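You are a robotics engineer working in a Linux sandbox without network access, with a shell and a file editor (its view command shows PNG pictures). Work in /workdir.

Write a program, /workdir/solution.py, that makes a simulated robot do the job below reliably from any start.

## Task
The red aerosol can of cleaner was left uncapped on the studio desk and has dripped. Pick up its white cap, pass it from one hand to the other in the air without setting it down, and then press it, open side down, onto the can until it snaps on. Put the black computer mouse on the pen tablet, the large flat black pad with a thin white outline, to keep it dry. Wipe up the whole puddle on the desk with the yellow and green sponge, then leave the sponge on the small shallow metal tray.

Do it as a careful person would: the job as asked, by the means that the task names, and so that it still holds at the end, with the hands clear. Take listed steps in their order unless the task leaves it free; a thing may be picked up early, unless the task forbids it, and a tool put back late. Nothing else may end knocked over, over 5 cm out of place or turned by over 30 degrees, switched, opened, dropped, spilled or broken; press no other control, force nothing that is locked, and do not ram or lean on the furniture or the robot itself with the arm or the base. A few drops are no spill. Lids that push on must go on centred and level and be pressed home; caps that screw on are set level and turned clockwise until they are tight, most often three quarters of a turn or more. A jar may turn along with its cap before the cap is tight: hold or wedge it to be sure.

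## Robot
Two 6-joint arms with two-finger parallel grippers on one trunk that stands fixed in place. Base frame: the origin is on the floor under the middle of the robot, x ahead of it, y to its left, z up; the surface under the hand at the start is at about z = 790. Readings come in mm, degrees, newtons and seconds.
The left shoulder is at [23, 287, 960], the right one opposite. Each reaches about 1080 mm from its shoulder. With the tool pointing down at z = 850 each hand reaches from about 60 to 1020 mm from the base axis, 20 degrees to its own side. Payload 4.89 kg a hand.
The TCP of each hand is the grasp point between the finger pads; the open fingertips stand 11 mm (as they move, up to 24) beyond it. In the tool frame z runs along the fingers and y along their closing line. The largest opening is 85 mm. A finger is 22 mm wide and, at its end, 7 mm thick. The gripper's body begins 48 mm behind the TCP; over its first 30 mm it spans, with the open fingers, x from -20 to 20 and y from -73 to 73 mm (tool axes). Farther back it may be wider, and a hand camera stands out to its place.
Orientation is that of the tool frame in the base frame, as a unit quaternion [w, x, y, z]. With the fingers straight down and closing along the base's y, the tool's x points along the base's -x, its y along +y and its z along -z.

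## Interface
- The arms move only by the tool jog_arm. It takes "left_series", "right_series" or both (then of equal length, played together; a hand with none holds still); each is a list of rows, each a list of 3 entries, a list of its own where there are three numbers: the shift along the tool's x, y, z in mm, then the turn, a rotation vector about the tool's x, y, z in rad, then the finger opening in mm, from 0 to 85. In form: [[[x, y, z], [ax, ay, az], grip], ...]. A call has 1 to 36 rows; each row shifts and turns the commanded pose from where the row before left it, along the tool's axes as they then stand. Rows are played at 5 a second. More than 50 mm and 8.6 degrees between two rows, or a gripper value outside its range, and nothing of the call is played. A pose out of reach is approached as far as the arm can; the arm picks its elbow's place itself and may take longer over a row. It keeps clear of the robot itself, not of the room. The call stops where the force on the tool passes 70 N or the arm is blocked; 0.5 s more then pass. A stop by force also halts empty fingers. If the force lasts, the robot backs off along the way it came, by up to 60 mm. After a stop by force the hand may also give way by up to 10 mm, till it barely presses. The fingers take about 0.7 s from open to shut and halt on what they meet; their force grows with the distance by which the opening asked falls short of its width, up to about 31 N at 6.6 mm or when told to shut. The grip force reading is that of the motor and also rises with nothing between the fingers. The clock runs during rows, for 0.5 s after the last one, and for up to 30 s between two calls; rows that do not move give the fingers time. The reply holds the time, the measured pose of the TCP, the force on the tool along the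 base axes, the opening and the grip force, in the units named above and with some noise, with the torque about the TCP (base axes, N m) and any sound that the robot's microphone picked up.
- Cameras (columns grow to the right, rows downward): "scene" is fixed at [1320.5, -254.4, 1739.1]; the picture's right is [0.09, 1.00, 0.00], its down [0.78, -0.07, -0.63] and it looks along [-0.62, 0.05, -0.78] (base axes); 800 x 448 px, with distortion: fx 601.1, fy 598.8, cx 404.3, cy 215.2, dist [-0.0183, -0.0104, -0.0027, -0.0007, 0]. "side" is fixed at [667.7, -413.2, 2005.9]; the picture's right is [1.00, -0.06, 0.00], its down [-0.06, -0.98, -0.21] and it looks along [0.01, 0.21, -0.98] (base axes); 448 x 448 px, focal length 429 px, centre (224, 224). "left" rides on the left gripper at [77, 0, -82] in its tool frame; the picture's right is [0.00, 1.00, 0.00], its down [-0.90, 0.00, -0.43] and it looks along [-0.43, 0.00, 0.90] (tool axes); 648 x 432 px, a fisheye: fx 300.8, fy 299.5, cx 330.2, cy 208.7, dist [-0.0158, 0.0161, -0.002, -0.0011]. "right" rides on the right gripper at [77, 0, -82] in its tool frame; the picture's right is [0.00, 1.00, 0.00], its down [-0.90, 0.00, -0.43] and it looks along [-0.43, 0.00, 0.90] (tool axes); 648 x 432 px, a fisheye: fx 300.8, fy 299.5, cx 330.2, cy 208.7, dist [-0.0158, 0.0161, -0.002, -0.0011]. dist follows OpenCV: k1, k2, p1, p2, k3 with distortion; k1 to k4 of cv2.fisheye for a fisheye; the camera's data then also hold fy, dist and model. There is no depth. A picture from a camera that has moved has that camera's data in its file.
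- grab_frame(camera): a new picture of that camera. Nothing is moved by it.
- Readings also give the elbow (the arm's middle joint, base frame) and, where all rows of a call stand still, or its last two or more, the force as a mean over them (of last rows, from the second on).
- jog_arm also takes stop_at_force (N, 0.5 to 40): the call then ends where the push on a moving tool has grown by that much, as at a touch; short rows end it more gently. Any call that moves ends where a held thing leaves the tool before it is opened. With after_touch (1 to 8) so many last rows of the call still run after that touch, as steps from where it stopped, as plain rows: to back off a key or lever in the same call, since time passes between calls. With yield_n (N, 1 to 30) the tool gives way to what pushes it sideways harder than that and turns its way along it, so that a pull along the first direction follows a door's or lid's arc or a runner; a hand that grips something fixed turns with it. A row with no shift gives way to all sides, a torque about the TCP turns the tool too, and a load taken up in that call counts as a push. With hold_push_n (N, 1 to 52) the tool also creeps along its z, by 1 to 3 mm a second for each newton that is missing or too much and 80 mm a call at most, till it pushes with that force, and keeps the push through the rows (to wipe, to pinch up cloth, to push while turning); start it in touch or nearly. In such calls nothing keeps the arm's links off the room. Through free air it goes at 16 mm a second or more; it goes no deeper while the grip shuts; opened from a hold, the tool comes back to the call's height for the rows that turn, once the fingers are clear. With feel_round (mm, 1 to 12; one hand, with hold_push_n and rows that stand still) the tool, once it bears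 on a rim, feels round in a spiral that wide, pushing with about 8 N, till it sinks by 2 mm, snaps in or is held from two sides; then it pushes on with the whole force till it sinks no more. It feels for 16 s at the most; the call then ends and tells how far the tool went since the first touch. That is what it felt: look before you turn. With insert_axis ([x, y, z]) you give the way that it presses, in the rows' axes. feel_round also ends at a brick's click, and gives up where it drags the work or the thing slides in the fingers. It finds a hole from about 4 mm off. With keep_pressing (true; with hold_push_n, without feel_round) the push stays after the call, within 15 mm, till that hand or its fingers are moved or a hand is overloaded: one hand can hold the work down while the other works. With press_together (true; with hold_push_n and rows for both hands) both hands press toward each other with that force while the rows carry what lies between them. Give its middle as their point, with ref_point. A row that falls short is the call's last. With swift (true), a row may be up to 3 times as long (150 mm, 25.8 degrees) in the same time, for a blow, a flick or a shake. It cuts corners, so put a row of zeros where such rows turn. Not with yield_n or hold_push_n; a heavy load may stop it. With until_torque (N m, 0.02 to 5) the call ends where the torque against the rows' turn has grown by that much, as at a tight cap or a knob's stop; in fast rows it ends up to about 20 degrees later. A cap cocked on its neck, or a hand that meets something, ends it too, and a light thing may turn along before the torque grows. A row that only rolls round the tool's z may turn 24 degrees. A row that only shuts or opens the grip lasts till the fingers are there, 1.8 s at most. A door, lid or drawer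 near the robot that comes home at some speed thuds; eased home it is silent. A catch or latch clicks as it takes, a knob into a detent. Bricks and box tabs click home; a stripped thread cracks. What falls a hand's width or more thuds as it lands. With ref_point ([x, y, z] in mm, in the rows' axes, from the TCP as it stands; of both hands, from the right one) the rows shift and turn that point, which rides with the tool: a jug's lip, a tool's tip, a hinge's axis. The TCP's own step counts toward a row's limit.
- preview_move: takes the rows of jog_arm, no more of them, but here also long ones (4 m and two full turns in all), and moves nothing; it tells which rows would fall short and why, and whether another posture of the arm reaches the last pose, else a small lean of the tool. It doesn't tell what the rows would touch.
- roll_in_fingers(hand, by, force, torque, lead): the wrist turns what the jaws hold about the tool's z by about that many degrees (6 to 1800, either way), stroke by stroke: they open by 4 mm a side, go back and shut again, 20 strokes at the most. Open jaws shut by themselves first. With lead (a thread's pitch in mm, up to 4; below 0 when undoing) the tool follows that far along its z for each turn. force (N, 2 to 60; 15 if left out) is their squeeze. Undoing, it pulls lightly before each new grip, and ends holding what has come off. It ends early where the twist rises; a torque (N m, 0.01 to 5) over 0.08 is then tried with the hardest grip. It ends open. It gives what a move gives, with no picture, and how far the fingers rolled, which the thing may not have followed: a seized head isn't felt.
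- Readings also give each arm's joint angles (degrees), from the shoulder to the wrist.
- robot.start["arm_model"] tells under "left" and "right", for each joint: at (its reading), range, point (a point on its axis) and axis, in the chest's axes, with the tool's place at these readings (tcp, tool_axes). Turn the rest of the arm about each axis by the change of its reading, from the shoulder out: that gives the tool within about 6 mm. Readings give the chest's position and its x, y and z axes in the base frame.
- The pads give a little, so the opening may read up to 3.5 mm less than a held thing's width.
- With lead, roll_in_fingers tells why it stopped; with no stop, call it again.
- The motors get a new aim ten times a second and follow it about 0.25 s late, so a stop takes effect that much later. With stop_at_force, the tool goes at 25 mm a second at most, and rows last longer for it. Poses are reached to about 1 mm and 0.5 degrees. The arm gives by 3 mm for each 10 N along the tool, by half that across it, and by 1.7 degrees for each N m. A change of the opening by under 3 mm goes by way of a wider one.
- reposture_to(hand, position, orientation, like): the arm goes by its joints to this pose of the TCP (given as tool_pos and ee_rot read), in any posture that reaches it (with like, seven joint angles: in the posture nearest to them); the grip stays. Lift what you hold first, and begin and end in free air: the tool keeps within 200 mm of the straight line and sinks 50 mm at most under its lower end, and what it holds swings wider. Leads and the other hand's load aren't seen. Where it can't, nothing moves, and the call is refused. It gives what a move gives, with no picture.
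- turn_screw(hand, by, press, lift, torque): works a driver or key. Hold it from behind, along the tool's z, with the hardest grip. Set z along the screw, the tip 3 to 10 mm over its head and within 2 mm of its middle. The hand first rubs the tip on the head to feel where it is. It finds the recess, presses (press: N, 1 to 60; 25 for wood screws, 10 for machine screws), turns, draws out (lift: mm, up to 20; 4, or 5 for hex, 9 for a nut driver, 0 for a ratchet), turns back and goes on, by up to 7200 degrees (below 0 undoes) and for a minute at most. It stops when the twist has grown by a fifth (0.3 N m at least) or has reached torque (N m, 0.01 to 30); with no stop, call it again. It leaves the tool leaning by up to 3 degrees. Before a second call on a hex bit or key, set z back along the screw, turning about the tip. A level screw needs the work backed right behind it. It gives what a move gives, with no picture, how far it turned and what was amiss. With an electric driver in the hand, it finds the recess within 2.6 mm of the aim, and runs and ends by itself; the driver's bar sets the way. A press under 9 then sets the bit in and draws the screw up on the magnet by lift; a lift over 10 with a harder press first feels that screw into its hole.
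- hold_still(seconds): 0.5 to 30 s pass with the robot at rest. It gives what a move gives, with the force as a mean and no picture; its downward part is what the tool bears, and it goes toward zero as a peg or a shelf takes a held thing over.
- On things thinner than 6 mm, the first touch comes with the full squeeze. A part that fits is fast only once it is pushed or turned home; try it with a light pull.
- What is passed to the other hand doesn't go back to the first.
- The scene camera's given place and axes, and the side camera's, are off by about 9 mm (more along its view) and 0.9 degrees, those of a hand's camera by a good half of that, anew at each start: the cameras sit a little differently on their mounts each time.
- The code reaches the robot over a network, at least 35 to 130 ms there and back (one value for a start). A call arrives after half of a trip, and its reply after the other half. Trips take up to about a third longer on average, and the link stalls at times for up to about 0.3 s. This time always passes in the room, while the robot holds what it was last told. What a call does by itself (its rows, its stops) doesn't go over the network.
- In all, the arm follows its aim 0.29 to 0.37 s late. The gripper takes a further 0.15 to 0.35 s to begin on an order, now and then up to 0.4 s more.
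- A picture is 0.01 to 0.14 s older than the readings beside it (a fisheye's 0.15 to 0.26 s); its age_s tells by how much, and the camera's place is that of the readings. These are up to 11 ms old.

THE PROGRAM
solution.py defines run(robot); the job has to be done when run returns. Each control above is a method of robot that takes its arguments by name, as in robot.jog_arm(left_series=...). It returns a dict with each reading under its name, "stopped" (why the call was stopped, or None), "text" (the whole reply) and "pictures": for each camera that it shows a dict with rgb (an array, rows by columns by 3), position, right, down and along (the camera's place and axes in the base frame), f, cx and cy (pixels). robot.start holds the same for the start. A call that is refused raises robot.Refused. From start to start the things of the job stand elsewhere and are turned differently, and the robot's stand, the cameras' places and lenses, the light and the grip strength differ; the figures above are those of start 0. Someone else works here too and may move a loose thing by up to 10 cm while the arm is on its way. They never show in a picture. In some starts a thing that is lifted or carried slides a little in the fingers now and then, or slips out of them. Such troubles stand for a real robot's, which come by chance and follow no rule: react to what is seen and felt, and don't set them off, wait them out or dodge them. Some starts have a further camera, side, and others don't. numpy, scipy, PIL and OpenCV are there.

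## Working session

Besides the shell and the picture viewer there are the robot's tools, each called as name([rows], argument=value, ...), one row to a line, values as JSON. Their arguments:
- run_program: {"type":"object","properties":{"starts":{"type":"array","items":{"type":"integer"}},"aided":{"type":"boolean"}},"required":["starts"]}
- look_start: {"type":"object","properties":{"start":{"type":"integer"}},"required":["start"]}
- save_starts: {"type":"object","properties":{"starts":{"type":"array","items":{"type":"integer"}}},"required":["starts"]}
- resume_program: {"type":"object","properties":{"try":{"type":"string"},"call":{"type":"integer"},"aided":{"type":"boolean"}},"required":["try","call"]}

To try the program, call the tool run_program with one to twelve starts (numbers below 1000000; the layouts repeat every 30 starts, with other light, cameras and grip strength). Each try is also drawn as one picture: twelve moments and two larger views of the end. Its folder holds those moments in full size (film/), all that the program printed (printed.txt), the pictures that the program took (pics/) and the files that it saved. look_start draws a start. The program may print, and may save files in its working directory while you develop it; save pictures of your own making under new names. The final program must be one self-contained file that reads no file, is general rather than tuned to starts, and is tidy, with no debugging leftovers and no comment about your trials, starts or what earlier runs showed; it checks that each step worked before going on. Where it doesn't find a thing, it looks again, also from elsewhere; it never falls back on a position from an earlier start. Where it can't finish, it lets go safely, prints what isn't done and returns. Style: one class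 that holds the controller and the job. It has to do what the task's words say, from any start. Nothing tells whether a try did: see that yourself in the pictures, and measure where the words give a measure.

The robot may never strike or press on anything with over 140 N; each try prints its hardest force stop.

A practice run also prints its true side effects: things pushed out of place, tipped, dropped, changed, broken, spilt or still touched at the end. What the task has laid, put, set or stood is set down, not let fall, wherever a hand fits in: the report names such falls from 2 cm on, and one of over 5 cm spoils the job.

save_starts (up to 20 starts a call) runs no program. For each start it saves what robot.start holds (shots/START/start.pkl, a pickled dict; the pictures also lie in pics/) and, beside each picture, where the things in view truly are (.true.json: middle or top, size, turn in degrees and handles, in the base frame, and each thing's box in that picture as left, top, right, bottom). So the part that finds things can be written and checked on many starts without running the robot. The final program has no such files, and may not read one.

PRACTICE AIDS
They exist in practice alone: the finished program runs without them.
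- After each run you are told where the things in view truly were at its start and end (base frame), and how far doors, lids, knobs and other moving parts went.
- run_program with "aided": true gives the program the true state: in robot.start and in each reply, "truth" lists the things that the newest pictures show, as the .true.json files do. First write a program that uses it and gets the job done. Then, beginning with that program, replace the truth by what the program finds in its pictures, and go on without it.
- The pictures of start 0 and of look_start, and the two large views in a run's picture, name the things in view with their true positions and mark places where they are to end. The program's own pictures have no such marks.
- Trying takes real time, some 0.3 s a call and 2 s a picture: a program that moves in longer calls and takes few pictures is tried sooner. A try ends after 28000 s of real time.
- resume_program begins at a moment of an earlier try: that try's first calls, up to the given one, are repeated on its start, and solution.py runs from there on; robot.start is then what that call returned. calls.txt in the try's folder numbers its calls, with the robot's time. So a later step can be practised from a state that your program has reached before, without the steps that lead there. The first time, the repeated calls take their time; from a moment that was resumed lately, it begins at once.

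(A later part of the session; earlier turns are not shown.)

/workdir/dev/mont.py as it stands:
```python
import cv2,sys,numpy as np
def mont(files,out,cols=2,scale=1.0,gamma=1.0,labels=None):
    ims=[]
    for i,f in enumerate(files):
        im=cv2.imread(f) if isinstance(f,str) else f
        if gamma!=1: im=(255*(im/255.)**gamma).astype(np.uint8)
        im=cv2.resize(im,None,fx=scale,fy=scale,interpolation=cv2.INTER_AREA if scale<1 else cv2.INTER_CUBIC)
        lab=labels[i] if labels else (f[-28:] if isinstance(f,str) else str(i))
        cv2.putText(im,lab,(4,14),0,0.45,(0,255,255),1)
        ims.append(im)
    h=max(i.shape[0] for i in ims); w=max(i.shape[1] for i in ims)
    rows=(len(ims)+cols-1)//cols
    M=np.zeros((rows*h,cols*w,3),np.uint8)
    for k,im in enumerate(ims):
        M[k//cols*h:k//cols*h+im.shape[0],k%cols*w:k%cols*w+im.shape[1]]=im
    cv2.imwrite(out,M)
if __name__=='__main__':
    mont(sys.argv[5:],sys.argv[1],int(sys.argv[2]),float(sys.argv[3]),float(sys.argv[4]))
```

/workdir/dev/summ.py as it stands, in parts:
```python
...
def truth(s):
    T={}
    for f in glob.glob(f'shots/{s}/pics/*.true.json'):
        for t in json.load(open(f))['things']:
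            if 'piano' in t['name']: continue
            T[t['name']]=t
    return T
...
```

View /workdir/dev/m1.png

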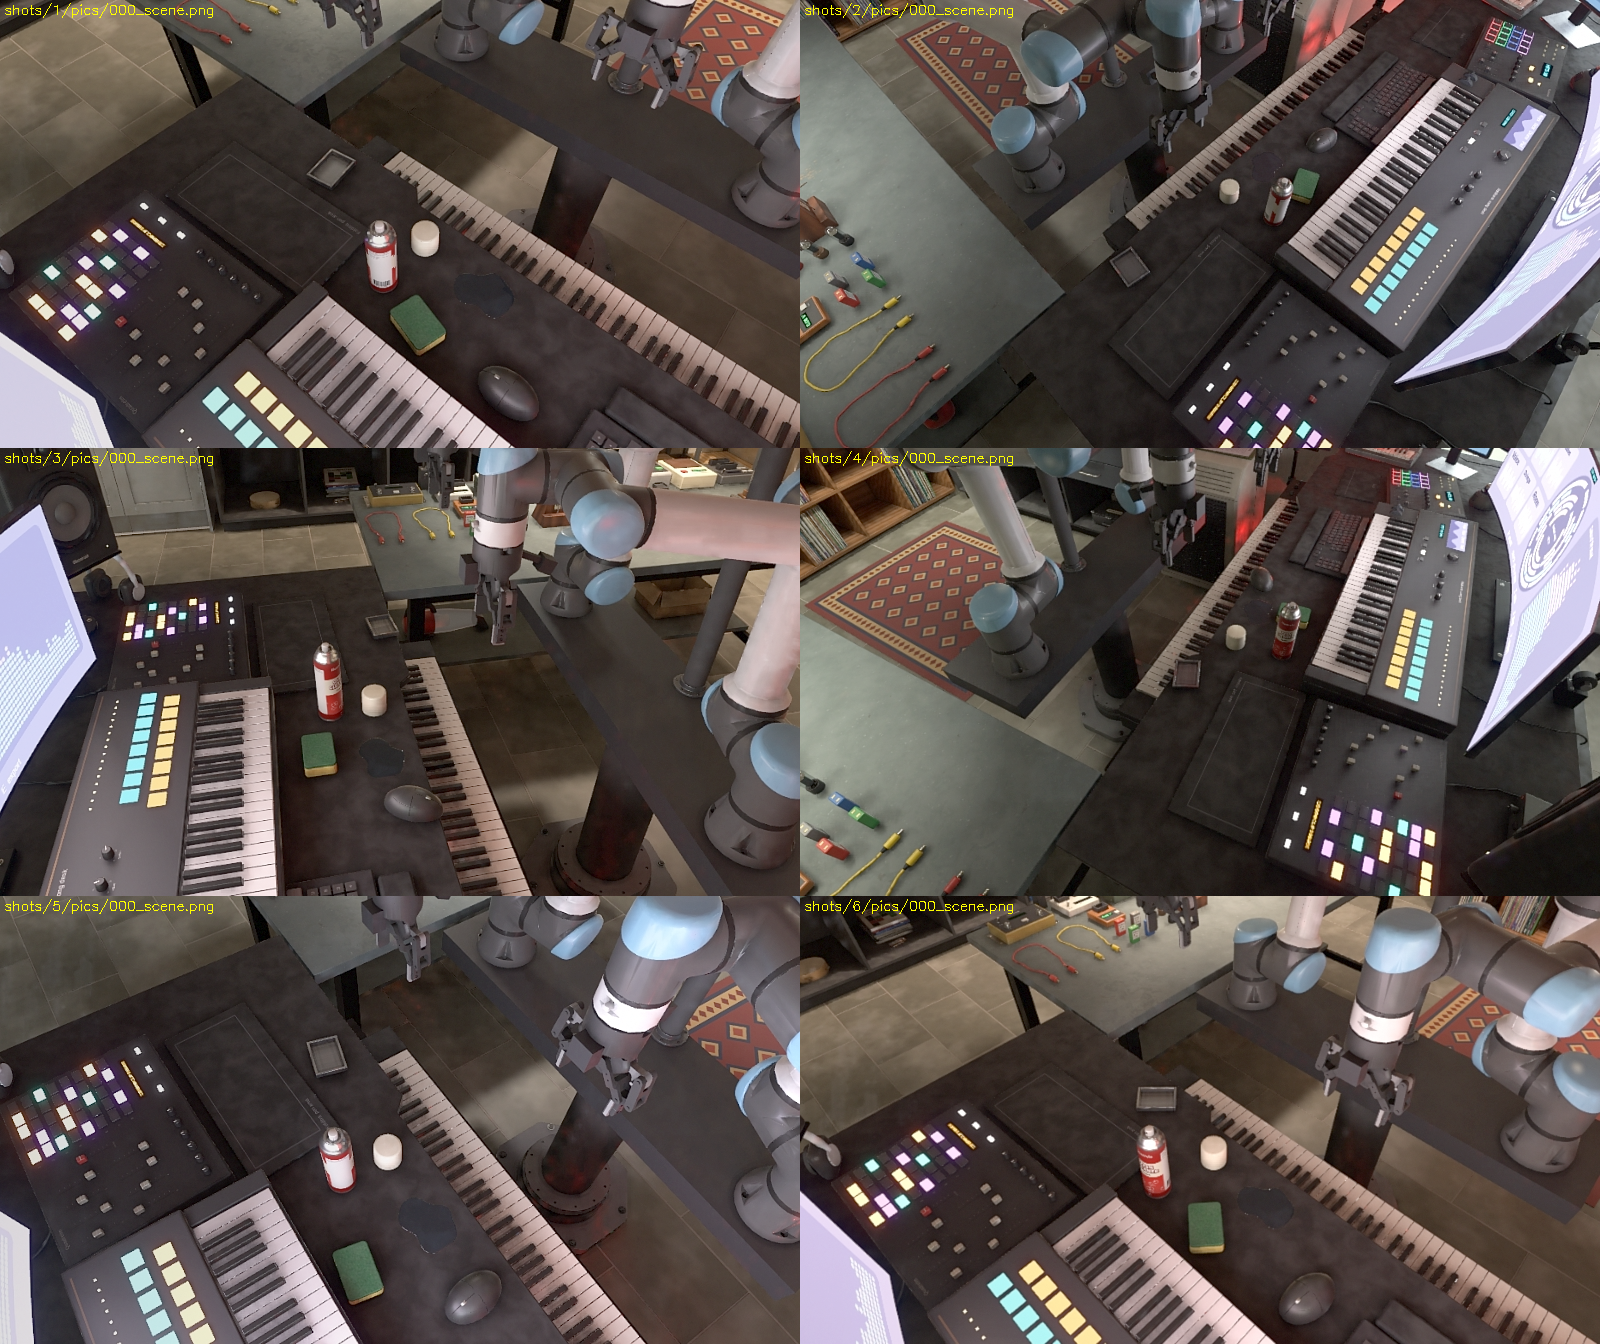

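View /workdir/dev/m2.png

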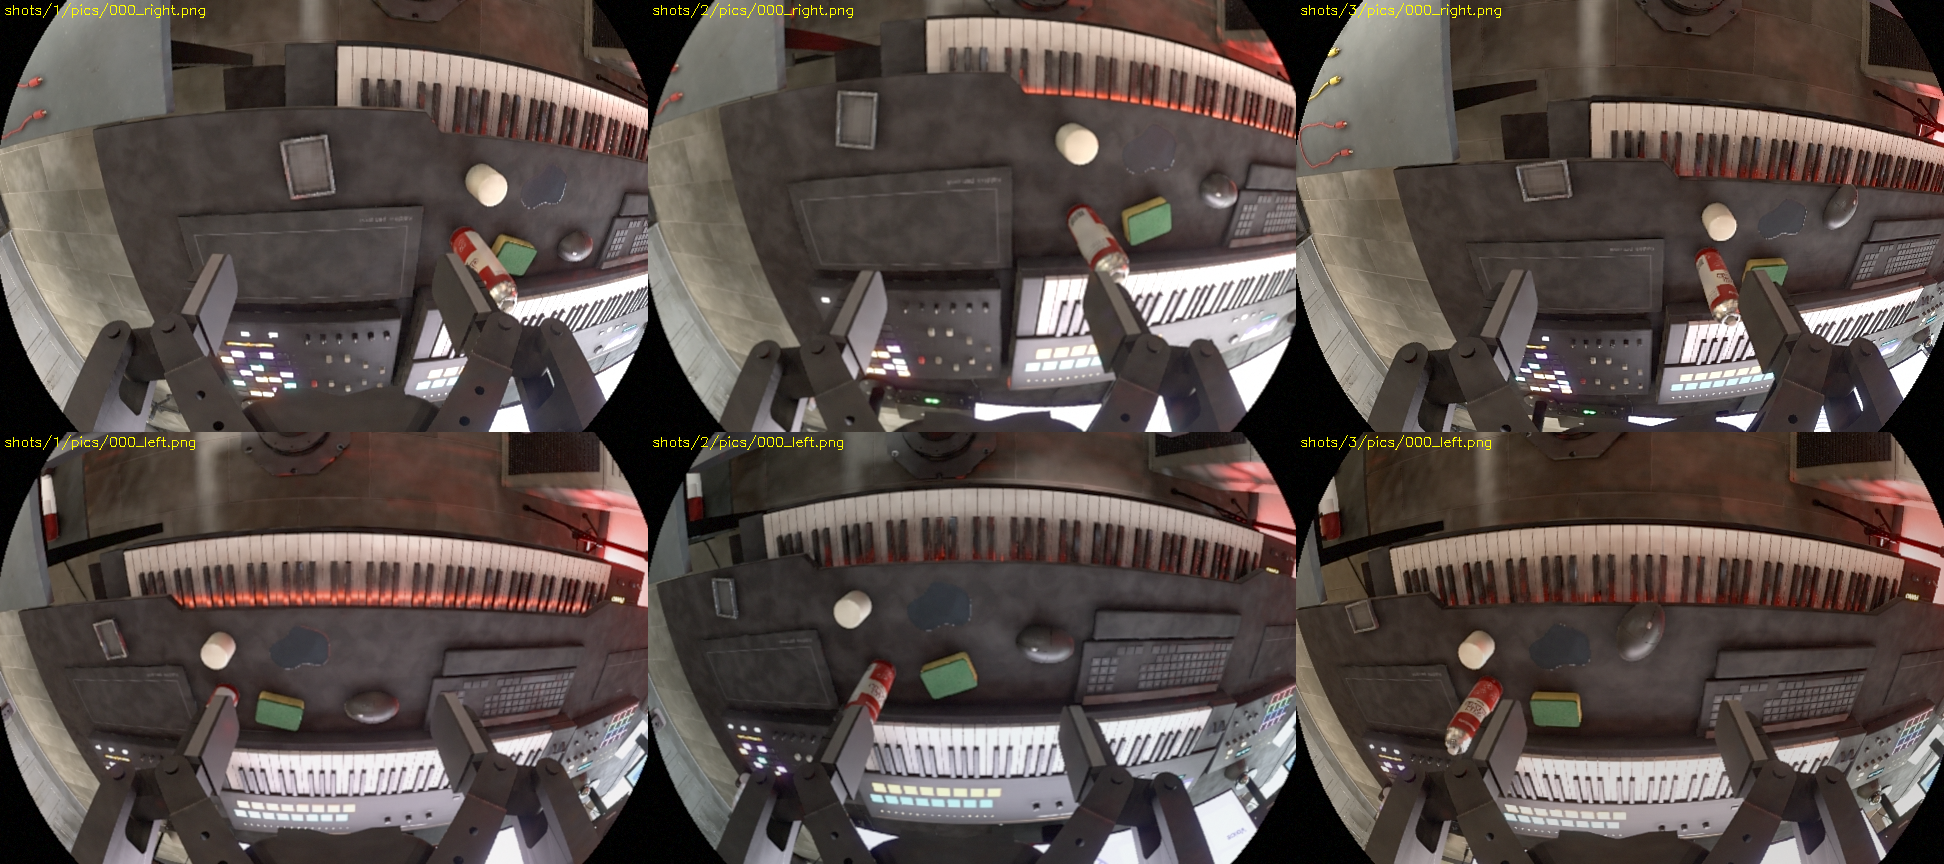

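```bash
cd /workdir; cat > solution.py <<'E'
import numpy as np, pickle, time, os, sys
from scipy.spatial.transform import Rotation as Rot

def down(yaw=0.0, pitch=0.0, roll=0.0):
    return (Rot.from_euler('z', yaw, degrees=True) * Rot.from_euler('x', roll, degrees=True)* Rot.from_euler('y', 180 - pitch, degrees=True)).as_matrix()

class Job:
    def __init__(s, robot):
        s.robot = robot; s.r = robot.start; s.grip = {'left': 85., 'right': 85.}; s.log = []
        s.truth = {}
        s.note(s.r)
    def note(s, r):
        if 'left_tool_pos' in r: s.r = r
        tr = r.get('truth')
        if tr:
            for t in (tr['things'] if isinstance(tr, dict) else tr): s.truth[t['name']] = t
    def pose(s, h):
        q = s.r[h + '_ee_rot']
        return np.array(s.r[h + '_tool_pos'], float), Rot.from_quat([q[1], q[2], q[3], q[0]]).as_matrix()
    def move(s, targets, step=40., turn=7., **kw):
        n = 1
        for h, (p, R) in targets.items():
            p0, R0 = s.pose(h)
            n = max(n, np.linalg.norm(p - p0) / step, np.degrees(Rot.from_matrix(R0.T @ R).magnitude()) / turn)
        n = int(np.ceil(n))
        rows = {}
        for h, (p, R) in targets.items():
            p0, R0 = s.pose(h); rv = Rot.from_matrix(R0.T @ R).as_rotvec() / n
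            rr = []; Rc = R0
            for i in range(n):
                rr.append([(Rc.T @ (np.array(p) - p0) / n).tolist(), rv.tolist(), s.grip[h]])
                Rc = Rc @ Rot.from_rotvec(rv).as_matrix()
            rows[h + '_series'] = rr
        t = time.time()
        for i in range(0, n, 36):
            r = s.robot.jog_arm(**{k: v[i:i + 36] for k, v in rows.items()}, **kw); s.note(r)
        for h, (p, R) in targets.items():
            p1, R1 = s.pose(h)
            print(h, 'n', n, 'err', np.round(p1 - p, 1), np.round(np.degrees(Rot.from_matrix(R.T @ R1).as_rotvec()), 2), 'F', r[h + '_force'], 'J', r[h+'_joint angles'], r['stopped'], 't', r['time'], list(r.get('pictures', {})), round(time.time() - t, 1))
        return r
    def look(s, cam, tag=''):
        r = s.robot.grab_frame(camera=cam); s.note(r)
        s.log.append(dict(cam=cam, tag=tag, pic=r['pictures'][cam], r={k: v for k, v in s.r.items() if k != 'pictures'}, truth=dict(s.truth)))
        return r

def run(robot):
    j = Job(robot)
    print(os.getcwd(), os.listdir('.'), os.path.exists('/workdir/dev'))
    print([a for a in dir(robot) if not a.startswith('_')])
    print(type(robot.start['truth']))
    r = j.move({'left': (np.array([600., 200, 1100]), down(0)), 'right': (np.array([600., -350, 1100]), down(0))})
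    print(r['text']); print(r.keys())
    r = j.look('left'); print(r['text']); print(r.keys()); j.look('right')
    for yaw, pitch in ((60, 0), (-60, 0), (0, -25)):
        j.move({'left': (np.array([600., 200, 1100]), down(yaw, pitch)), 'right': (np.array([600., -350, 1100]), down(-yaw, pitch))})
        j.look('left'); j.look('right')
    r = robot.preview_move(left_series=[[[-500, 0, 0], [0, 0, 0], 85]]); print(r)
    T = j.truth
    c = lambda n, z: np.array([*T[n]['centre'][:2], z])
    j.move({'left': (c('computer mouse', 900), down(0)), 'right': (c('parts tray', 900), down(0))})
    j.look('left', 'mouse'); j.look('right', 'tray')
    j.move({'left': (c('bench sponge', 930), down(0)), 'right': (c('pen tablet', 1000), down(0))})
    j.look('left', 'sponge'); j.look('right', 'tablet')
    j.move({'left': (c('lid', 930) + [0, 150, 0], down(0))})
    j.look('left', 'puddle')
    j.move({'left': (np.array([600., 300, 1100]), down(0)), 'right': (c('pen tablet', 1050), down(0))})
    j.move({'right': (c('oven cleaner can', 1050), down(0))})
    j.look('right', 'can')
    j.move({'right': (c('oven cleaner can', 1050) + [-120, -80, 0], down(30, 60))})
    j.look('right', 'can'); j.look('scene'); j.look('side')
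    pickle.dump(j.log, open('log.pkl', 'wb'))
E
```

```text
(no output)
```

run_program(starts=[0], aided=true)

```text
start 0: the program ran to its end; ended at 27 s after 28 calls; force stops 0; side effects: bench sponge was laid on the spill, not wiped over it; picture: runs/003_start0/film.png
truly, at the start (base frame, mm): lid middle [630.0, -130.0, 816.0], turned -90.0 degrees; oven cleaner can middle [773.0, -84.0, 887.0], turned -177.0 degrees; computer mouse middle [572.0, 170.0, 811.0], turned 3.0 degrees; pen tablet middle [790.0, -440.0, 794.0], turned -87.0 degrees; bench sponge middle [771.0, 183.0, 806.0]; parts tray middle [590.0, -433.0, 797.0], turned -71.0 degrees; stage piano g sharp seven key middle [527.0, -303.0, 736.0], turned to -0.0 degrees (shut 0.0, open 3.0); stage piano a sharp seven key middle [527.0, -329.0, 736.0], turned to -0.0 degrees (shut 0.0, open 3.0); stage piano f sharp seven key middle [527.0, -277.0, 736.0], turned to -0.0 degrees (shut 0.0, open 3.0); stage piano d sharp seven key middle [527.0, -234.0, 736.0], turned to -0.0 degrees (shut 0.0, open 3.0); stage piano c sharp seven key middle [527.0, -206.0, 736.0], turned to -0.0 degrees (shut 0.0, open 3.0); stage piano c eight key middle [500.0, -362.0, 728.0], turned to -0.0 degrees (shut 0.0, open 3.0); stage piano a seven key middle [489.0, -316.0, 728.0], turned to -0.0 degrees (shut 0.0, open 3.0); stage piano g seven key middle [489.0, -290.0, 728.0], turned to -0.0 degrees (shut 0.0, open 3.0); stage piano b seven key middle [490.0, -341.0, 728.0], turned to -0.0 degrees (shut 0.0, open 3.0); stage piano f seven key middle [490.0, -265.0, 728.0], turned to -0.0 degrees (shut 0.0, open 3.0)
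truly, at the end (base frame, mm): lid middle [630.0, -130.0, 816.0], turned -90.0 degrees; oven cleaner can middle [773.0, -84.0, 887.0], turned -177.0 degrees; computer mouse middle [572.0, 170.0, 811.0], turned 3.0 degrees; pen tablet middle [790.0, -440.0, 794.0], turned -87.0 degrees; bench sponge middle [771.0, 183.0, 806.0]; parts tray middle [590.0, -433.0, 797.0], turned -71.0 degrees; workstation b six key middle [928.0, -134.0, 854.0], turned to -0.0 degrees (shut 0.0, open 3.0); stage piano a sharp six key middle [527.0, -164.0, 736.0], turned to -0.0 degrees (shut 0.0, open 3.0); stage piano g sharp six key middle [527.0, -138.0, 736.0], turned to -0.0 degrees (shut 0.0, open 3.0); workstation a six key middle [927.0, -109.0, 854.0], turned to -0.0 degrees (shut 0.0, open 3.0); stage piano c sharp seven key middle [527.0, -206.0, 736.0], turned to -0.0 degrees (shut 0.0, open 3.0); stage piano f sharp six key middle [527.0, -111.0, 736.0], turned to -0.0 degrees (shut 0.0, open 3.0); workstation c seven key middle [937.0, -155.0, 854.0], turned to -0.0 degrees (shut 0.0, open 3.0); workstation g six key middle [927.0, -84.0, 854.0], turned to -0.0 degrees (shut 0.0, open 3.0); stage piano d sharp seven key middle [527.0, -234.0, 736.0], turned to -0.0 degrees (shut 0.0, open 3.0); stage piano d sharp six key middle [527.0, -69.0, 736.0], turned to -0.0 degrees (shut 0.0, open 3.0)
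truly, parts that move: stage piano g sharp seven key turns from 0 (shut) to 3 (open) degrees: -0 at the start, -0 to -0 on the way, -0 at the end; stage piano a sharp seven key turns from 0 (shut) to 3 (open) degrees: -0 at the start, -0 to -0 on the way, -0 at the end; stage piano f sharp seven key turns from 0 (shut) to 3 (open) degrees: -0 at the start, -0 to -0 on the way, -0 at the end; stage piano d sharp seven key turns from 0 (shut) to 3 (open) degrees: -0 at the start, -0 to -0 on the way, -0 at the end; stage piano c sharp seven key turns from 0 (shut) to 3 (open) degrees: -0 at the start, -0 to -0 on the way, -0 at the end; stage piano c eight key turns from 0 (shut) to 3 (open) degrees: -0 at the start, -0 to -0 on the way, -0 at the end; stage piano a seven key turns from 0 (shut) to 3 (open) degrees: -0 at the start, -0 to -0 on the way, -0 at the end; stage piano g seven key turns from 0 (shut) to 3 (open) degrees: -0 at the start, -0 to -0 on the way, -0 at the end
736.0], 'handles': [[494.0, -303.0, 745.0]], 'moves': 'turns', 'axis': [0.0, -1.0, 0.0], 'pivot': [625.0, -303.0, 728.0], 'now': -0.0, 'shut_open': [0.0, 3.0]}, {'name': 'stage piano d sharp four key', 'centre': [527.0, 261.0, 736.0], 'handles': [[494.0, 261.0, 745.0]], 'moves': 'turns', 'axis': [0.0, -1.0, 0.0], 'pivot': [625.0, 261.0, 728.0], 'now': -0.0, 'shut_open': [0.0, 3.0]}, {'name': 'stage piano f sharp seven key', 'centre': [527.0, -277.0, 736.0], 'handles': [[494.0, -277.0, 745.0]], 'moves': 'turns', 'axis': [0.0, -1.0, 0.0], 'pivot': [625.0, -277.0, 728.0], 'now': -0.0, 'shut_open': [0.0, 3.0]}, {'name': 'stage piano c sharp five key', 'centre': [527.0, 124.0, 736.0], 'handles': [[494.0, 124.0, 745.0]], 'moves': 'turns', 'axis': [0.0, -1.0, 0.0], 'pivot': [625.0, 124.0, 728.0], 'now':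 -0.0, 'shut_open': [0.0, 3.0]}, {'name': 'stage piano c sharp four key', 'centre': [527.0, 289.0, 736.0], 'handles': [[494.0, 289.0, 745.0]], 'moves': 'turns', 'axis': [0.0, -1.0, 0.0], 'pivot': [625.0, 289.0, 728.0], 'now': -0.0, 'shut_open': [0.0, 3.0]}, {'name': 'stage piano c eight key', 'centre': [500.0, -362.0, 728.0], 'handles': [[445.0, -362.0, 734.0]], 'moves': 'turns', 'axis': [0.0, -1.0, 0.0], 'pivot': [625.0, -362.0, 728.0], 'now': -0.0, 'shut_open': [0.0, 3.0]}], 'pictures': {}}
left n 6 err [-0.7 -1.5 -0.6] [-0.11 -0.23 -0.34] F [-0.4, 0.1, 0.7] J [12.6, 17.9, 0.0, 106.8, 124.9, 90.1, 12.9] None t 13.5 [] 1.9
right n 6 err [-0.3  0.4  1. ] [ 0.   -0.23  0.  ] F [0.6, -0.4, 0.1] J [-16.0, 13.0, 0.0, 113.2, 126.3, 89.9, -16.1] None t 13.5 [] 1.9
left n 6 err [0.9 2.5 0.6] [-0.11  0.    0.23] F [-0.4, 0.3, -0.2] J [8.0, 38.5, 0.0, 69.4, 107.9, 90.1, 7.7] None t 16.3 [] 2.5
right n 6 err [-0.6 -2.5 -0.5] [ 0.11  0.   -0.  ] F [-0.5, -0.6, 0.6] J [-12.3, 33.2, 0.0, 67.8, 100.9, 90.1, -12.3] None t 16.3 [] 2.5
left n 6 err [ 0.2 -1.1  0.5] [0.11 0.23 0.23] F [-0.3, 0.3, -0.5] J [24.0, 31.5, 0.0, 80.9, 112.3, 89.8, 23.8] None t 18.3 [] 1.8
left n 9 err [-1.1 -0.9 -0.2] [ 0.23  0.   -0.23] F [-0.2, 1.1, 0.2] J [-1.5, 6.2, 0.0, 89.8, 96.0, 89.8, -1.3] None t 20.8 [] 2.2
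right n 9 err [ 0.8  1.8 -1.7] [ 0.11  0.   -0.  ] F [0.7, 0.4, -0.6] J [-12.0, 32.4, 0.0, 61.8, 94.2, 90.1, -12.0] None t 20.8 [] 2.2
right n 9 err [-0.6  2.3  2. ] [0. 0. 0.] F [1.0, -0.3, -1.0] J [15.6, 42.3, 0.0, 44.9, 87.2, 90.0, 15.6] None t 23.2 [] 2.5
right n 10 err [ 0.8  0.8 -0.9] [-0.33  0.01  0.06] F [0.3, 0.9, -0.4] J [2.3, 13.2, 0.0, 123.9, 194.0, 66.0, -14.6] None t 26.8 [] 2.9
```

```bash
cd /workdir; ls -R runs/003_start0 | head -60; cut -c1-400 runs/003_start0/printed.txt | head -90; cat runs/003_start0/calls.txt | cut -c1-200 | head -30
```

```text
runs/003_start0:
calls.txt
film
film.png
log.pkl
pics
printed.txt
solution.py

runs/003_start0/film:
00_0s.png
01_8s.png
02_8s.png
03_13s.png
04_13s.png
05_21s.png
06_21s.png
07_27s.png
08_27s.png
09_27s.png
10_27s.png
11_27s.png

runs/003_start0/pics:
000_left.json
000_left.png
000_right.json
000_right.png
000_scene.json
000_scene.png
000_side.json
000_side.png
002_left.json
002_left.png
003_right.json
003_right.png
005_left.json
005_left.png
006_right.json
006_right.png
009_left.json
009_left.png
010_right.json
010_right.png
012_left.json
012_left.png
013_right.json
013_right.png
017_left.json
017_left.png
018_right.json
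018_right.png
020_left.json
020_left.png
021_right.json
021_right.png
023_left.json
023_left.png
027_right.json
027_right.png
/workdir/runs/003_start0 ['.link', 'solution.py', 'printed.txt', 'pics'] True
['Refused', 'start']
<class 'list'>
left n 3 err [0.3 0.2 0.1] [ 0.11  0.11 -0.  ] F [-0.2, 0.1, -0.1] J [8.8, 10.5, 0.0, 84.7, 95.1, 89.9, 8.8] None t 1.3 [] 1.3
right n 3 err [-0.2  0.3 -0.6] [-0.11  0.    0.  ] F [-0.2, -0.1, 0.6] J [-6.8, 5.1, 0.0, 91.0, 96.1, 89.9, -6.8] None t 1.3 [] 1.3
time: 1.3
left_tool_pos: [600.3, 200.2, 1100.1]
left_ee_rot: [-0.001, 0.0, 1.0, -0.001]
left_force: [-0.2, 0.1, -0.1]
left_torque: [0.01, 0.0, 0.0]
left_opening: 84.8
left_gripper_force: 0.1
left_joint angles: [8.8, 10.5, 0.0, 84.7, 95.1, 89.9, 8.8]
left_elbow: [138.2, 403.1, 1378.1]
right_tool_pos: [599.8, -349.7, 1099.4]
right_ee_rot: [0.0, 0.0, 1.0, 0.001]
right_force: [-0.2, -0.1, 0.6]
right_torque: [0.0, -0.04, -0.04]
right_opening: 85.2
right_gripper_force: 0.1
right_joint angles: [-6.8, 5.1, 0.0, 91.0, 96.1, 89.9, -6.8]
right_elbow: [101.3, -417.3, 1383.4]
left joints allow a turn about the tool's z of: [180.0, -160.0]
right joints allow a turn about the tool's z of: [180.0, -160.0]
chest position: [-0.1, -0.0, 960.1]
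chest axes: [[1.0, 0.0, 0.0001], [0.0, 1.0, 0.0001], [-0.0001, -0.0001, 1.0]]
dict_keys(['stopped', 'text', 'time', 'left_tool_pos', 'left_ee_rot', 'left_force', 'left_torque', 'left_opening', 'left_gripper_force', 'left_joint angles', 'left_elbow', 'right_tool_pos', 'right_ee_rot', 'right_force', 'right_torque', 'right_opening', 'right_gripper_force', 'right_joint angles', 'right_elbow', "left joints allow a turn about the tool's z of", "right joints allow a turn about the
taken
dict_keys(['stopped', 'text', 'taken', 'truth', 'pictures'])
left n 9 err [0.  0.2 0.2] [-0.16  0.04 -0.  ] F [0.1, 0.1, -0.4] J [8.9, 10.5, 0.0, 84.8, 95.2, 90.1, 68.9] None t 3.9 [] 2.3
right n 9 err [ 0.  -0.5 -0.1] [ 0.1  -0.06  0.  ] F [-1.4, 0.1, 0.6] J [-6.9, 5.2, 0.0, 90.9, 95.9, 90.1, 53.1] None t 3.9 [] 2.3
left n 18 err [ 0.2 -0.2  1. ] [-0.27 -0.24  0.1 ] F [0.2, -0.5, -0.1] J [8.9, 10.3, 0.0, 85.0, 95.6, 90.1, -51.2] None t 8.3 [] 3.9
right n 18 err [ 0.2 -0.2  1. ] [-0.1  -0.06  0.1 ] F [0.8, -0.3, -0.5] J [-6.9, 5.1, 0.0, 90.7, 95.8, 89.9, -66.8] None t 8.3 [] 3.9
left n 10 err [ 0.2  0.2 -0.7] [-0.11  0.07 -0.02] F [0.5, -1.1, -1.0] J [7.5, 25.6, 0.0, 61.9, 62.6, 86.9, 6.9] None t 11.2 [] 2.5
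right n 10 err [ 0.6  0.  -0.3] [0.11 0.07 0.02] F [-0.2, 0.1, -0.7] J [-5.7, 20.7, 0.0, 68.8, 64.5, 92.5, -5.2] None t 11.2 [] 2.5
{'stopped': None, 'text': 'left hand would fall short: row 1 (row 1: joint 3 at its end (1 is at the shoulder); short by 292.0 mm and 0.0 degrees; no clear posture reaches the last pose from here)', 'left hand would fall short': 'row 1 (row 1: joint 3 at its end (1 is at the shoulder); short by 292.0 mm and 0.0 degrees; no clear posture reaches the last pose from here)', 'truth': [{'name': 'lid', 
left n 6 err [-0.7 -1.5 -0.6] [-0.11 -0.23 -0.34] F [-0.4, 0.1, 0.7] J [12.6, 17.9, 0.0, 106.8, 124.9, 90.1, 12.9] None t 13.5 [] 1.9
right n 6 err [-0.3  0.4  1. ] [ 0.   -0.23  0.  ] F [0.6, -0.4, 0.1] J [-16.0, 13.0, 0.0, 113.2, 126.3, 89.9, -16.1] None t 13.5 [] 1.9
left n 6 err [0.9 2.5 0.6] [-0.11  0.    0.23] F [-0.4, 0.3, -0.2] J [8.0, 38.5, 0.0, 69.4, 107.9, 90.1, 7.7] None t 16.3 [] 2.5
right n 6 err [-0.6 -2.5 -0.5] [ 0.11  0.   -0.  ] F [-0.5, -0.6, 0.6] J [-12.3, 33.2, 0.0, 67.8, 100.9, 90.1, -12.3] None t 16.3 [] 2.5
left n 6 err [ 0.2 -1.1  0.5] [0.11 0.23 0.23] F [-0.3, 0.3, -0.5] J [24.0, 31.5, 0.0, 80.9, 112.3, 89.8, 23.8] None t 18.3 [] 1.8
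left n 9 err [-1.1 -0.9 -0.2] [ 0.23  0.   -0.23] F [-0.2, 1.1, 0.2] J [-1.5, 6.2, 0.0, 89.8, 96.0, 89.8, -1.3] None t 20.8 [] 2.2
right n 9 err [ 0.8  1.8 -1.7] [ 0.11  0.   -0.  ] F [0.7, 0.4, -0.6] J [-12.0, 32.4, 0.0, 61.8, 94.2, 90.1, -12.0] None t 20.8 [] 2.2
right n 9 err [-0.6  2.3  2. ] [0. 0. 0.] F [1.0, -0.3, -1.0] J [15.6, 42.3, 0.0, 44.9, 87.2, 90.0, 15.6] None t 23.2 [] 2.5
right n 10 err [ 0.8  0.8 -0.9] [-0.33  0.01  0.06] F [0.3, 0.9, -0.4] J [2.3, 13.2, 0.0, 123.9, 194.0, 66.0, -14.6] None t 26.8 [] 2.9
1 1.3 s jog_arm
2 1.3 s grab_frame
3 1.4 s grab_frame
4 3.9 s jog_arm
5 3.9 s grab_frame
6 4.0 s grab_frame
7 8.3 s jog_arm
8 8.3 s grab_frame
9 8.4 s grab_frame
10 11.2 s jog_arm
11 11.3 s grab_frame
12 11.4 s grab_frame
13 11.5 s preview_move
14 13.5 s jog_arm
15 13.5 s grab_frame
16 13.6 s grab_frame
17 16.3 s jog_arm
18 16.3 s grab_frame
19 16.4 s grab_frame
20 18.3 s jog_arm
21 18.3 s grab_frame
22 20.8 s jog_arm
23 23.2 s jog_arm
24 23.3 s grab_frame
25 26.8 s jog_arm
26 26.8 s grab_frame
27 26.9 s grab_frame
28 27.0 s grab_frame
```

```bash
cd /workdir; P=runs/003_start0/pics; python3 dev/mont.py dev/m1.png 3 1 0.8 $P/017_left.png $P/018_right.png $P/020_left.png $P/021_right.png $P/023_left.png $P/027_right.png $P/0[23]?_right.png 2>&1 | tail -1; ls $P | tail; python3 - <<'E'
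import sys; sys.path.insert(0,'dev')
from mont import mont
import pickle
L=pickle.load(open('runs/003_start0/log.pkl','rb'))
mont([l['pic']['rgb'][:,:,::-1].copy() for l in L[8:17]],'dev/m1.png',3,1,0.8,[l['tag'] for l in L[8:17]])
E
```

```text
023_left.json
023_left.png
027_right.json
027_right.png
030_right.json
030_right.png
031_scene.json
031_scene.png
032_side.json
032_side.png
```

View /workdir/dev/m1.png

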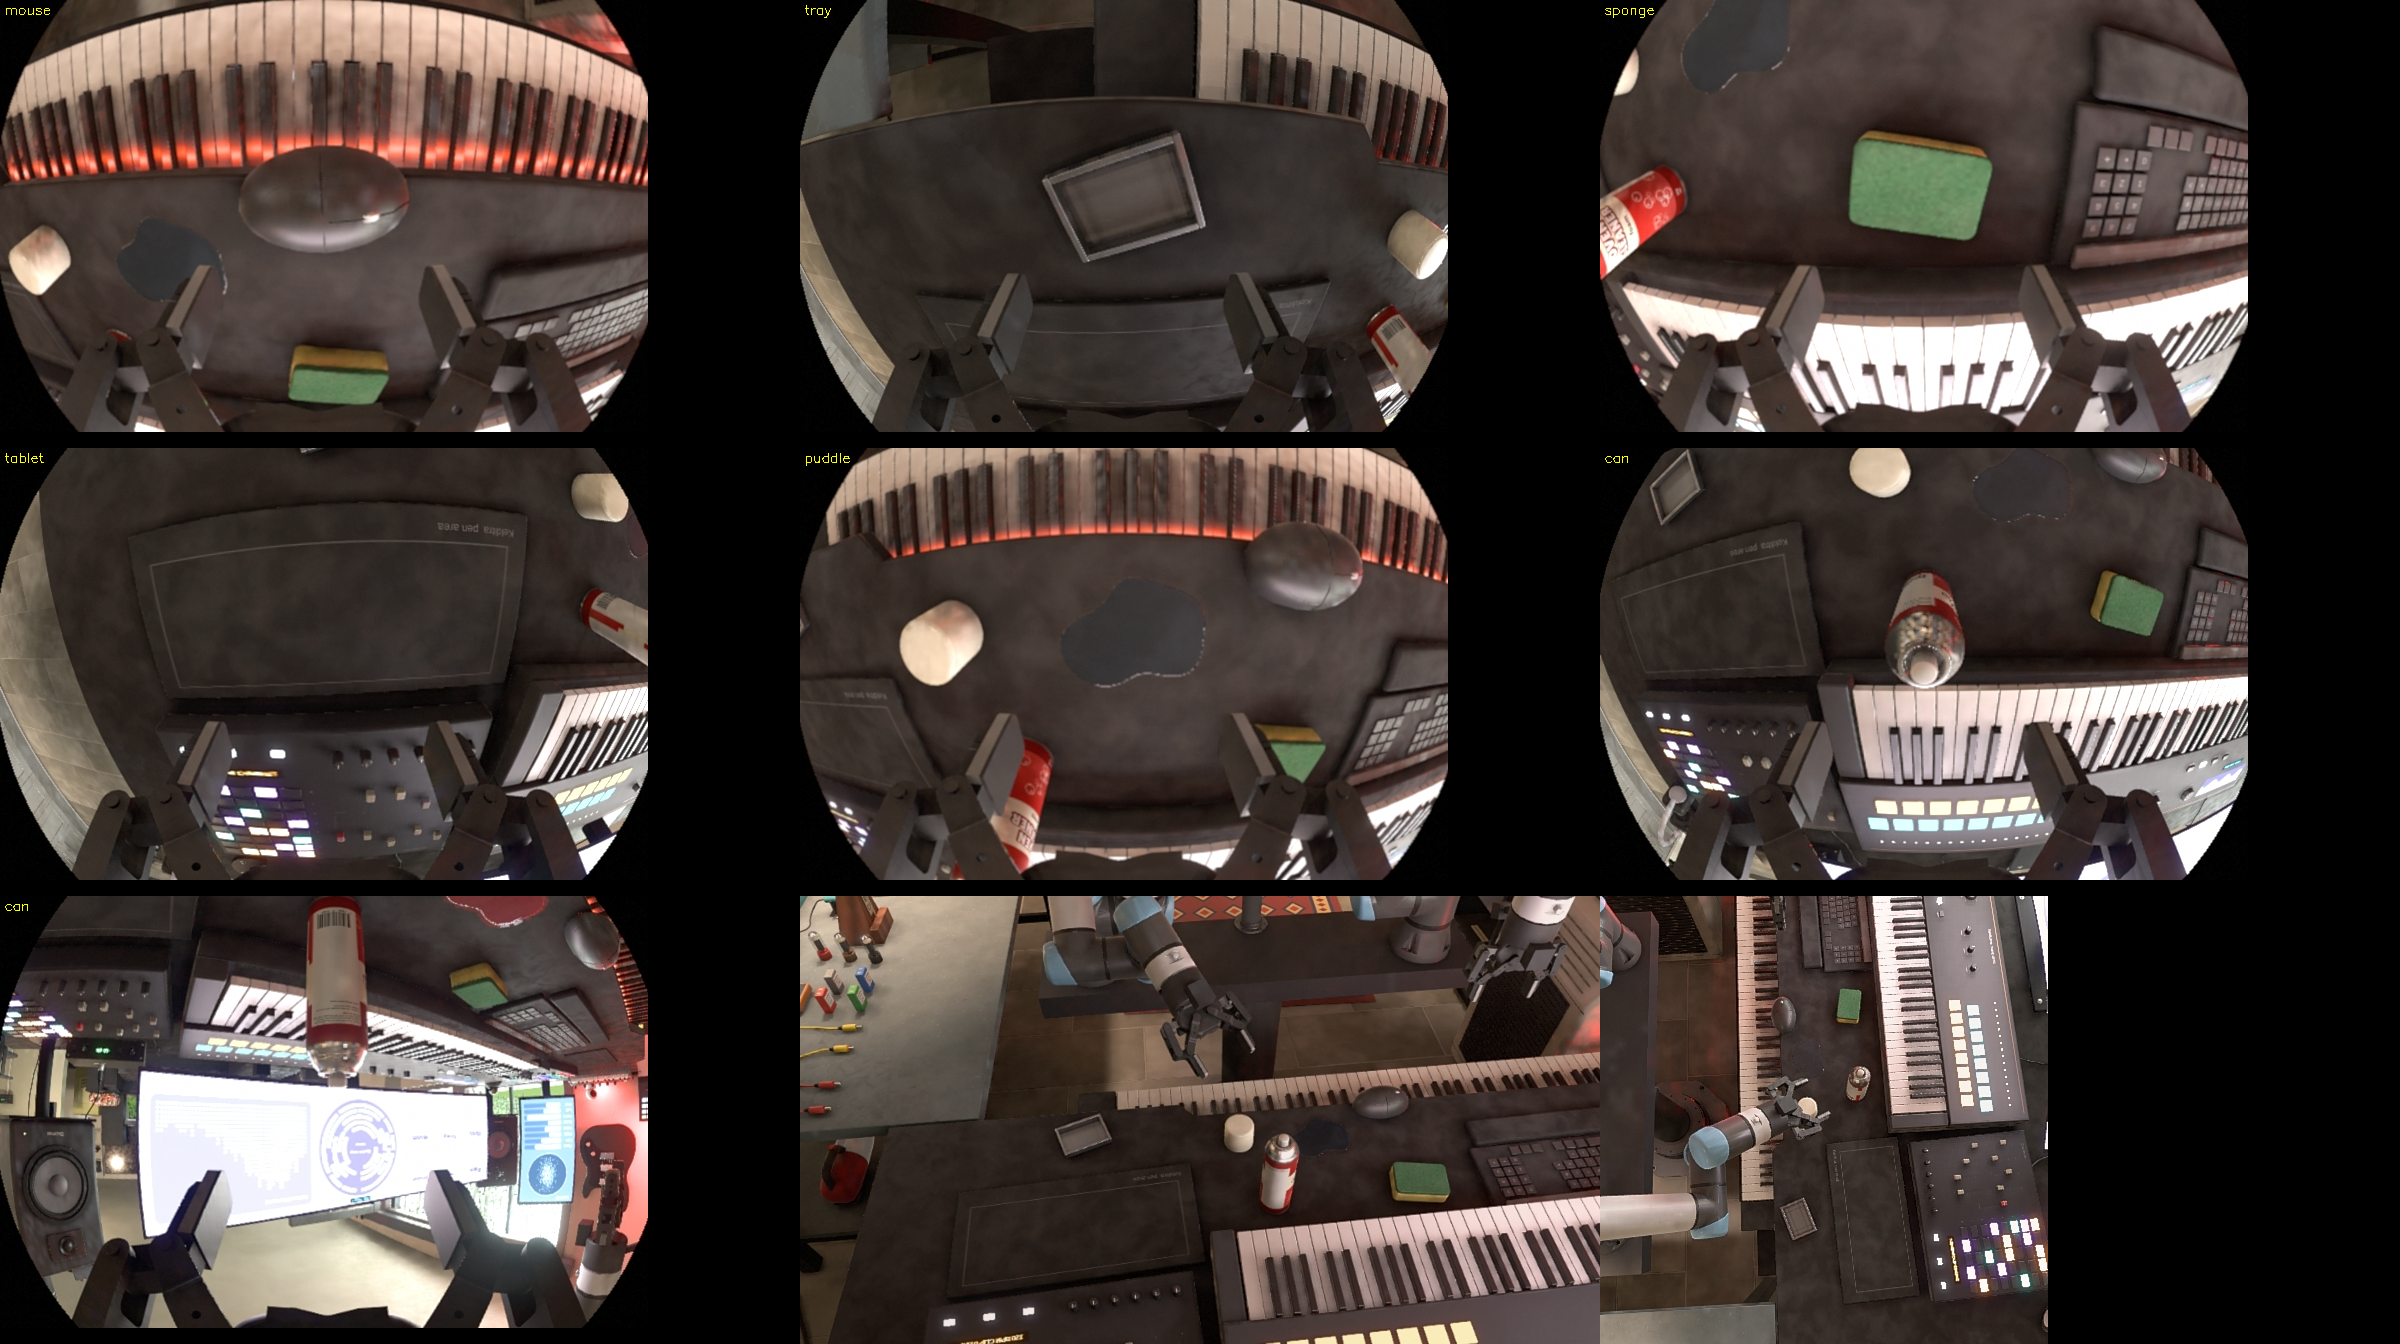

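```bash
cd /workdir; cat > dev/lab.py <<'E'
import numpy as np, pickle, time, os, sys
from scipy.spatial.transform import Rotation as Rot
np.set_printoptions(suppress=True, precision=2, linewidth=200)
def down(yaw=0.0, pitch=0.0, roll=0.0):
    return (Rot.from_euler('z', yaw, degrees=True) * Rot.from_euler('x', roll, degrees=True)* Rot.from_euler('y', 180 - pitch, degrees=True)).as_matrix()
V=lambda *a: np.array(a,float)
class Lab:
    def __init__(s, robot):
        s.robot = robot; s.r = robot.start; s.log = []
        s.grip = {h: min(85., s.r[h+'_opening']) if s.r[h+'_gripper_force']<5 else 0. for h in ('left','right')}
        s.truth = {}
        s.note(s.r)
        s.cmd = {h: s.pose(h) for h in ('left','right')}
    def note(s, r):
        if 'left_tool_pos' in r: s.r = r
        for t in r.get('truth') or []:
            if 'key' not in t['name']: s.truth[t['name']] = t
    def pose(s, h):
        q = s.r[h + '_ee_rot']
        return np.array(s.r[h + '_tool_pos'], float), Rot.from_quat([q[1], q[2], q[3], q[0]]).as_matrix()
    def report(s,h,r,tag=''):
        p,R=s.cmd[h]; p1,R1=s.pose(h)
        extra={k:v for k,v in r.items() if not k.startswith(('left','right','chest')) and k not in('text','truth','pictures','time','stopped')}
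        print(tag,h,'p',p1,'err', p1 - p, np.degrees(Rot.from_matrix(R1@R.T).as_rotvec()), 'F', r[h + '_force'],'T',r[h+'_torque'],'open',r[h+'_opening'],r[h+'_gripper_force'], 'J', r[h+'_joint angles'], r['stopped'], 't', r['time'],extra)
    def move(s, targets, step=45., turn=8., still=1, tag='', **kw):
        n = 1
        for h, (p, R) in targets.items():
            p0, R0 = s.cmd[h]
            n = max(n, 1.5*np.linalg.norm(p - p0) / step, 1.5*np.degrees(Rot.from_matrix(R0.T @ R).magnitude()) / turn)
        n = int(np.ceil(n))
        u=np.linspace(0,1,n+1); du=np.r_[np.diff(u*u*(3-2*u)),np.zeros(still)]
        rows = {}
        for h, (p, R) in targets.items():
            p0, R0 = s.cmd[h]; rv = Rot.from_matrix(R0.T @ R).as_rotvec()
            rr = []; Rc = R0
            for d in du:
                rr.append([(Rc.T @ (np.array(p) - p0) *d).tolist(), (rv*d).tolist(), s.grip[h]])
                Rc = Rc @ Rot.from_rotvec(rv*d).as_matrix()
            rows[h + '_series'] = rr
            s.cmd[h]=(np.array(p,float),R)
        for i in range(0, len(du), 36):
            r = s.robot.jog_arm(**{k: v[i:i + 36] for k, v in rows.items()}, **kw); s.note(r)
        for h in targets:
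            s.report(h,r,tag)
            if r['stopped'] or 'hold_push_n' in kw: s.cmd[h]=s.pose(h)
        return r
    def shift(s,h,d,**kw):
        return s.move({h:(s.cmd[h][0]+V(*d),s.cmd[h][1])},**kw)
    def fingers(s,h,g,n=2):
        s.grip[h]=g
        r=s.robot.jog_arm(**{h+'_series':[[[0,0,0],[0,0,0],g]]*n}); s.note(r); s.report(h,r,'grip')
        return r
    def show(s,*names):
        for n in names:
            t=s.truth[n]; print('    ',n,{k:v for k,v in t.items() if k not in('name','box')})
    def look(s, cam, tag=''):
        r = s.robot.grab_frame(camera=cam); s.note(r)
        s.log.append(dict(cam=cam, tag=tag, pic=r['pictures'][cam], r={k: v for k, v in s.r.items() if k not in('pictures','truth','text')}, truth=dict(s.truth)))
        return r
    def c(s,n,z=None):
        p=V(*s.truth[n]['centre'])
        if z is not None: p[2]=z
        return p
    def save(s): pickle.dump(s.log, open('log.pkl', 'wb'))
E
cat > dev/showlog.py <<'E'
import sys,pickle; sys.path.insert(0,'/workdir/dev')
from mont import mont
L=pickle.load(open(sys.argv[1]+'/log.pkl','rb'))
idx=eval(sys.argv[2]) if len(sys.argv)>2 else range(len(L))
cols=int(sys.argv[3]) if len(sys.argv)>3 else 3
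sc=float(sys.argv[4]) if len(sys.argv)>4 else 1
mont([L[i]['pic']['rgb'][:,:648,::-1].copy() if L[i]['cam']!='scene' else L[i]['pic']['rgb'][:,76:724,::-1].copy() for i in idx],'/workdir/dev/m1.png',cols,sc,0.8,[f"{i} {L[i]['cam']} {L[i]['tag']}" for i in idx])
E
cat > solution.py <<'E'
import sys; sys.path.insert(0,'/workdir/dev')
from lab import *
CAN='oven cleaner can'
def run(robot):
    j=Lab(robot)
    cap=j.c('lid'); can=j.c(CAN)
    yaw=np.degrees(np.arctan2(*(can-cap)[1::-1]))
    j.move({'left':(j.c('lid',1050),down(yaw)),'right':(V(500,-300,1050),down(20,45))})
    j.move({'left':(j.c('lid',900),down(yaw))}); j.look('left','over cap')
    j.move({'left':(j.c('lid',836),down(yaw))}); j.look('left','at cap')
    j.fingers('left',0); j.look('left','grip'); j.show('lid')
    j.shift('left',(0,0,60)); j.show('lid')
    az=20; d=V(np.cos(np.radians(az)),np.sin(np.radians(az)),0)
    H=V(cap[0]-20,cap[1]-20,1000)
    j.move({'left':(H,down(yaw))})
    j.move({'left':(H,down(az-90)),'right':(H-100*d-V(0,0,24),down(az,90))}); j.look('left','hand');j.look('right','pre'); j.show('lid')
    j.move({'right':(H-7*d-V(0,0,24),down(az,90))},step=20); j.look('right','in'); j.look('left','in');j.look('scene','in'); j.show('lid')
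    j.fingers('right',0); j.show('lid')
    j.fingers('left',70); j.show('lid')
    j.shift('left',(0,0,80)); j.look('right','own'); j.show('lid')
    off=j.c('lid')-j.cmd['right'][0]; print('off',off)
    j.move({'left':(V(600,150,1100),down(-30,20))})
    j.shift('right',(0,0,60))
    j.move({'right':(j.c(CAN,985+26+15)-off,down(az,90))}); j.look('right','above can'); j.look('left','above can'); j.show('lid',CAN)
    for k in range(22):
        r=j.shift('right',(0,0,-4 if k<10 else -2),still=2,stop_at_force=35); j.show('lid',CAN)
        if k in(6,12): j.look('right','down')
        if r['stopped']: break
    j.look('right','pressed')
    j.fingers('right',85); j.show('lid',CAN)
    j.shift('right',-80*d); j.look('right','done'); j.look('scene','done'); j.show('lid',CAN)
    j.save()
E
```

```text
(no output)
```

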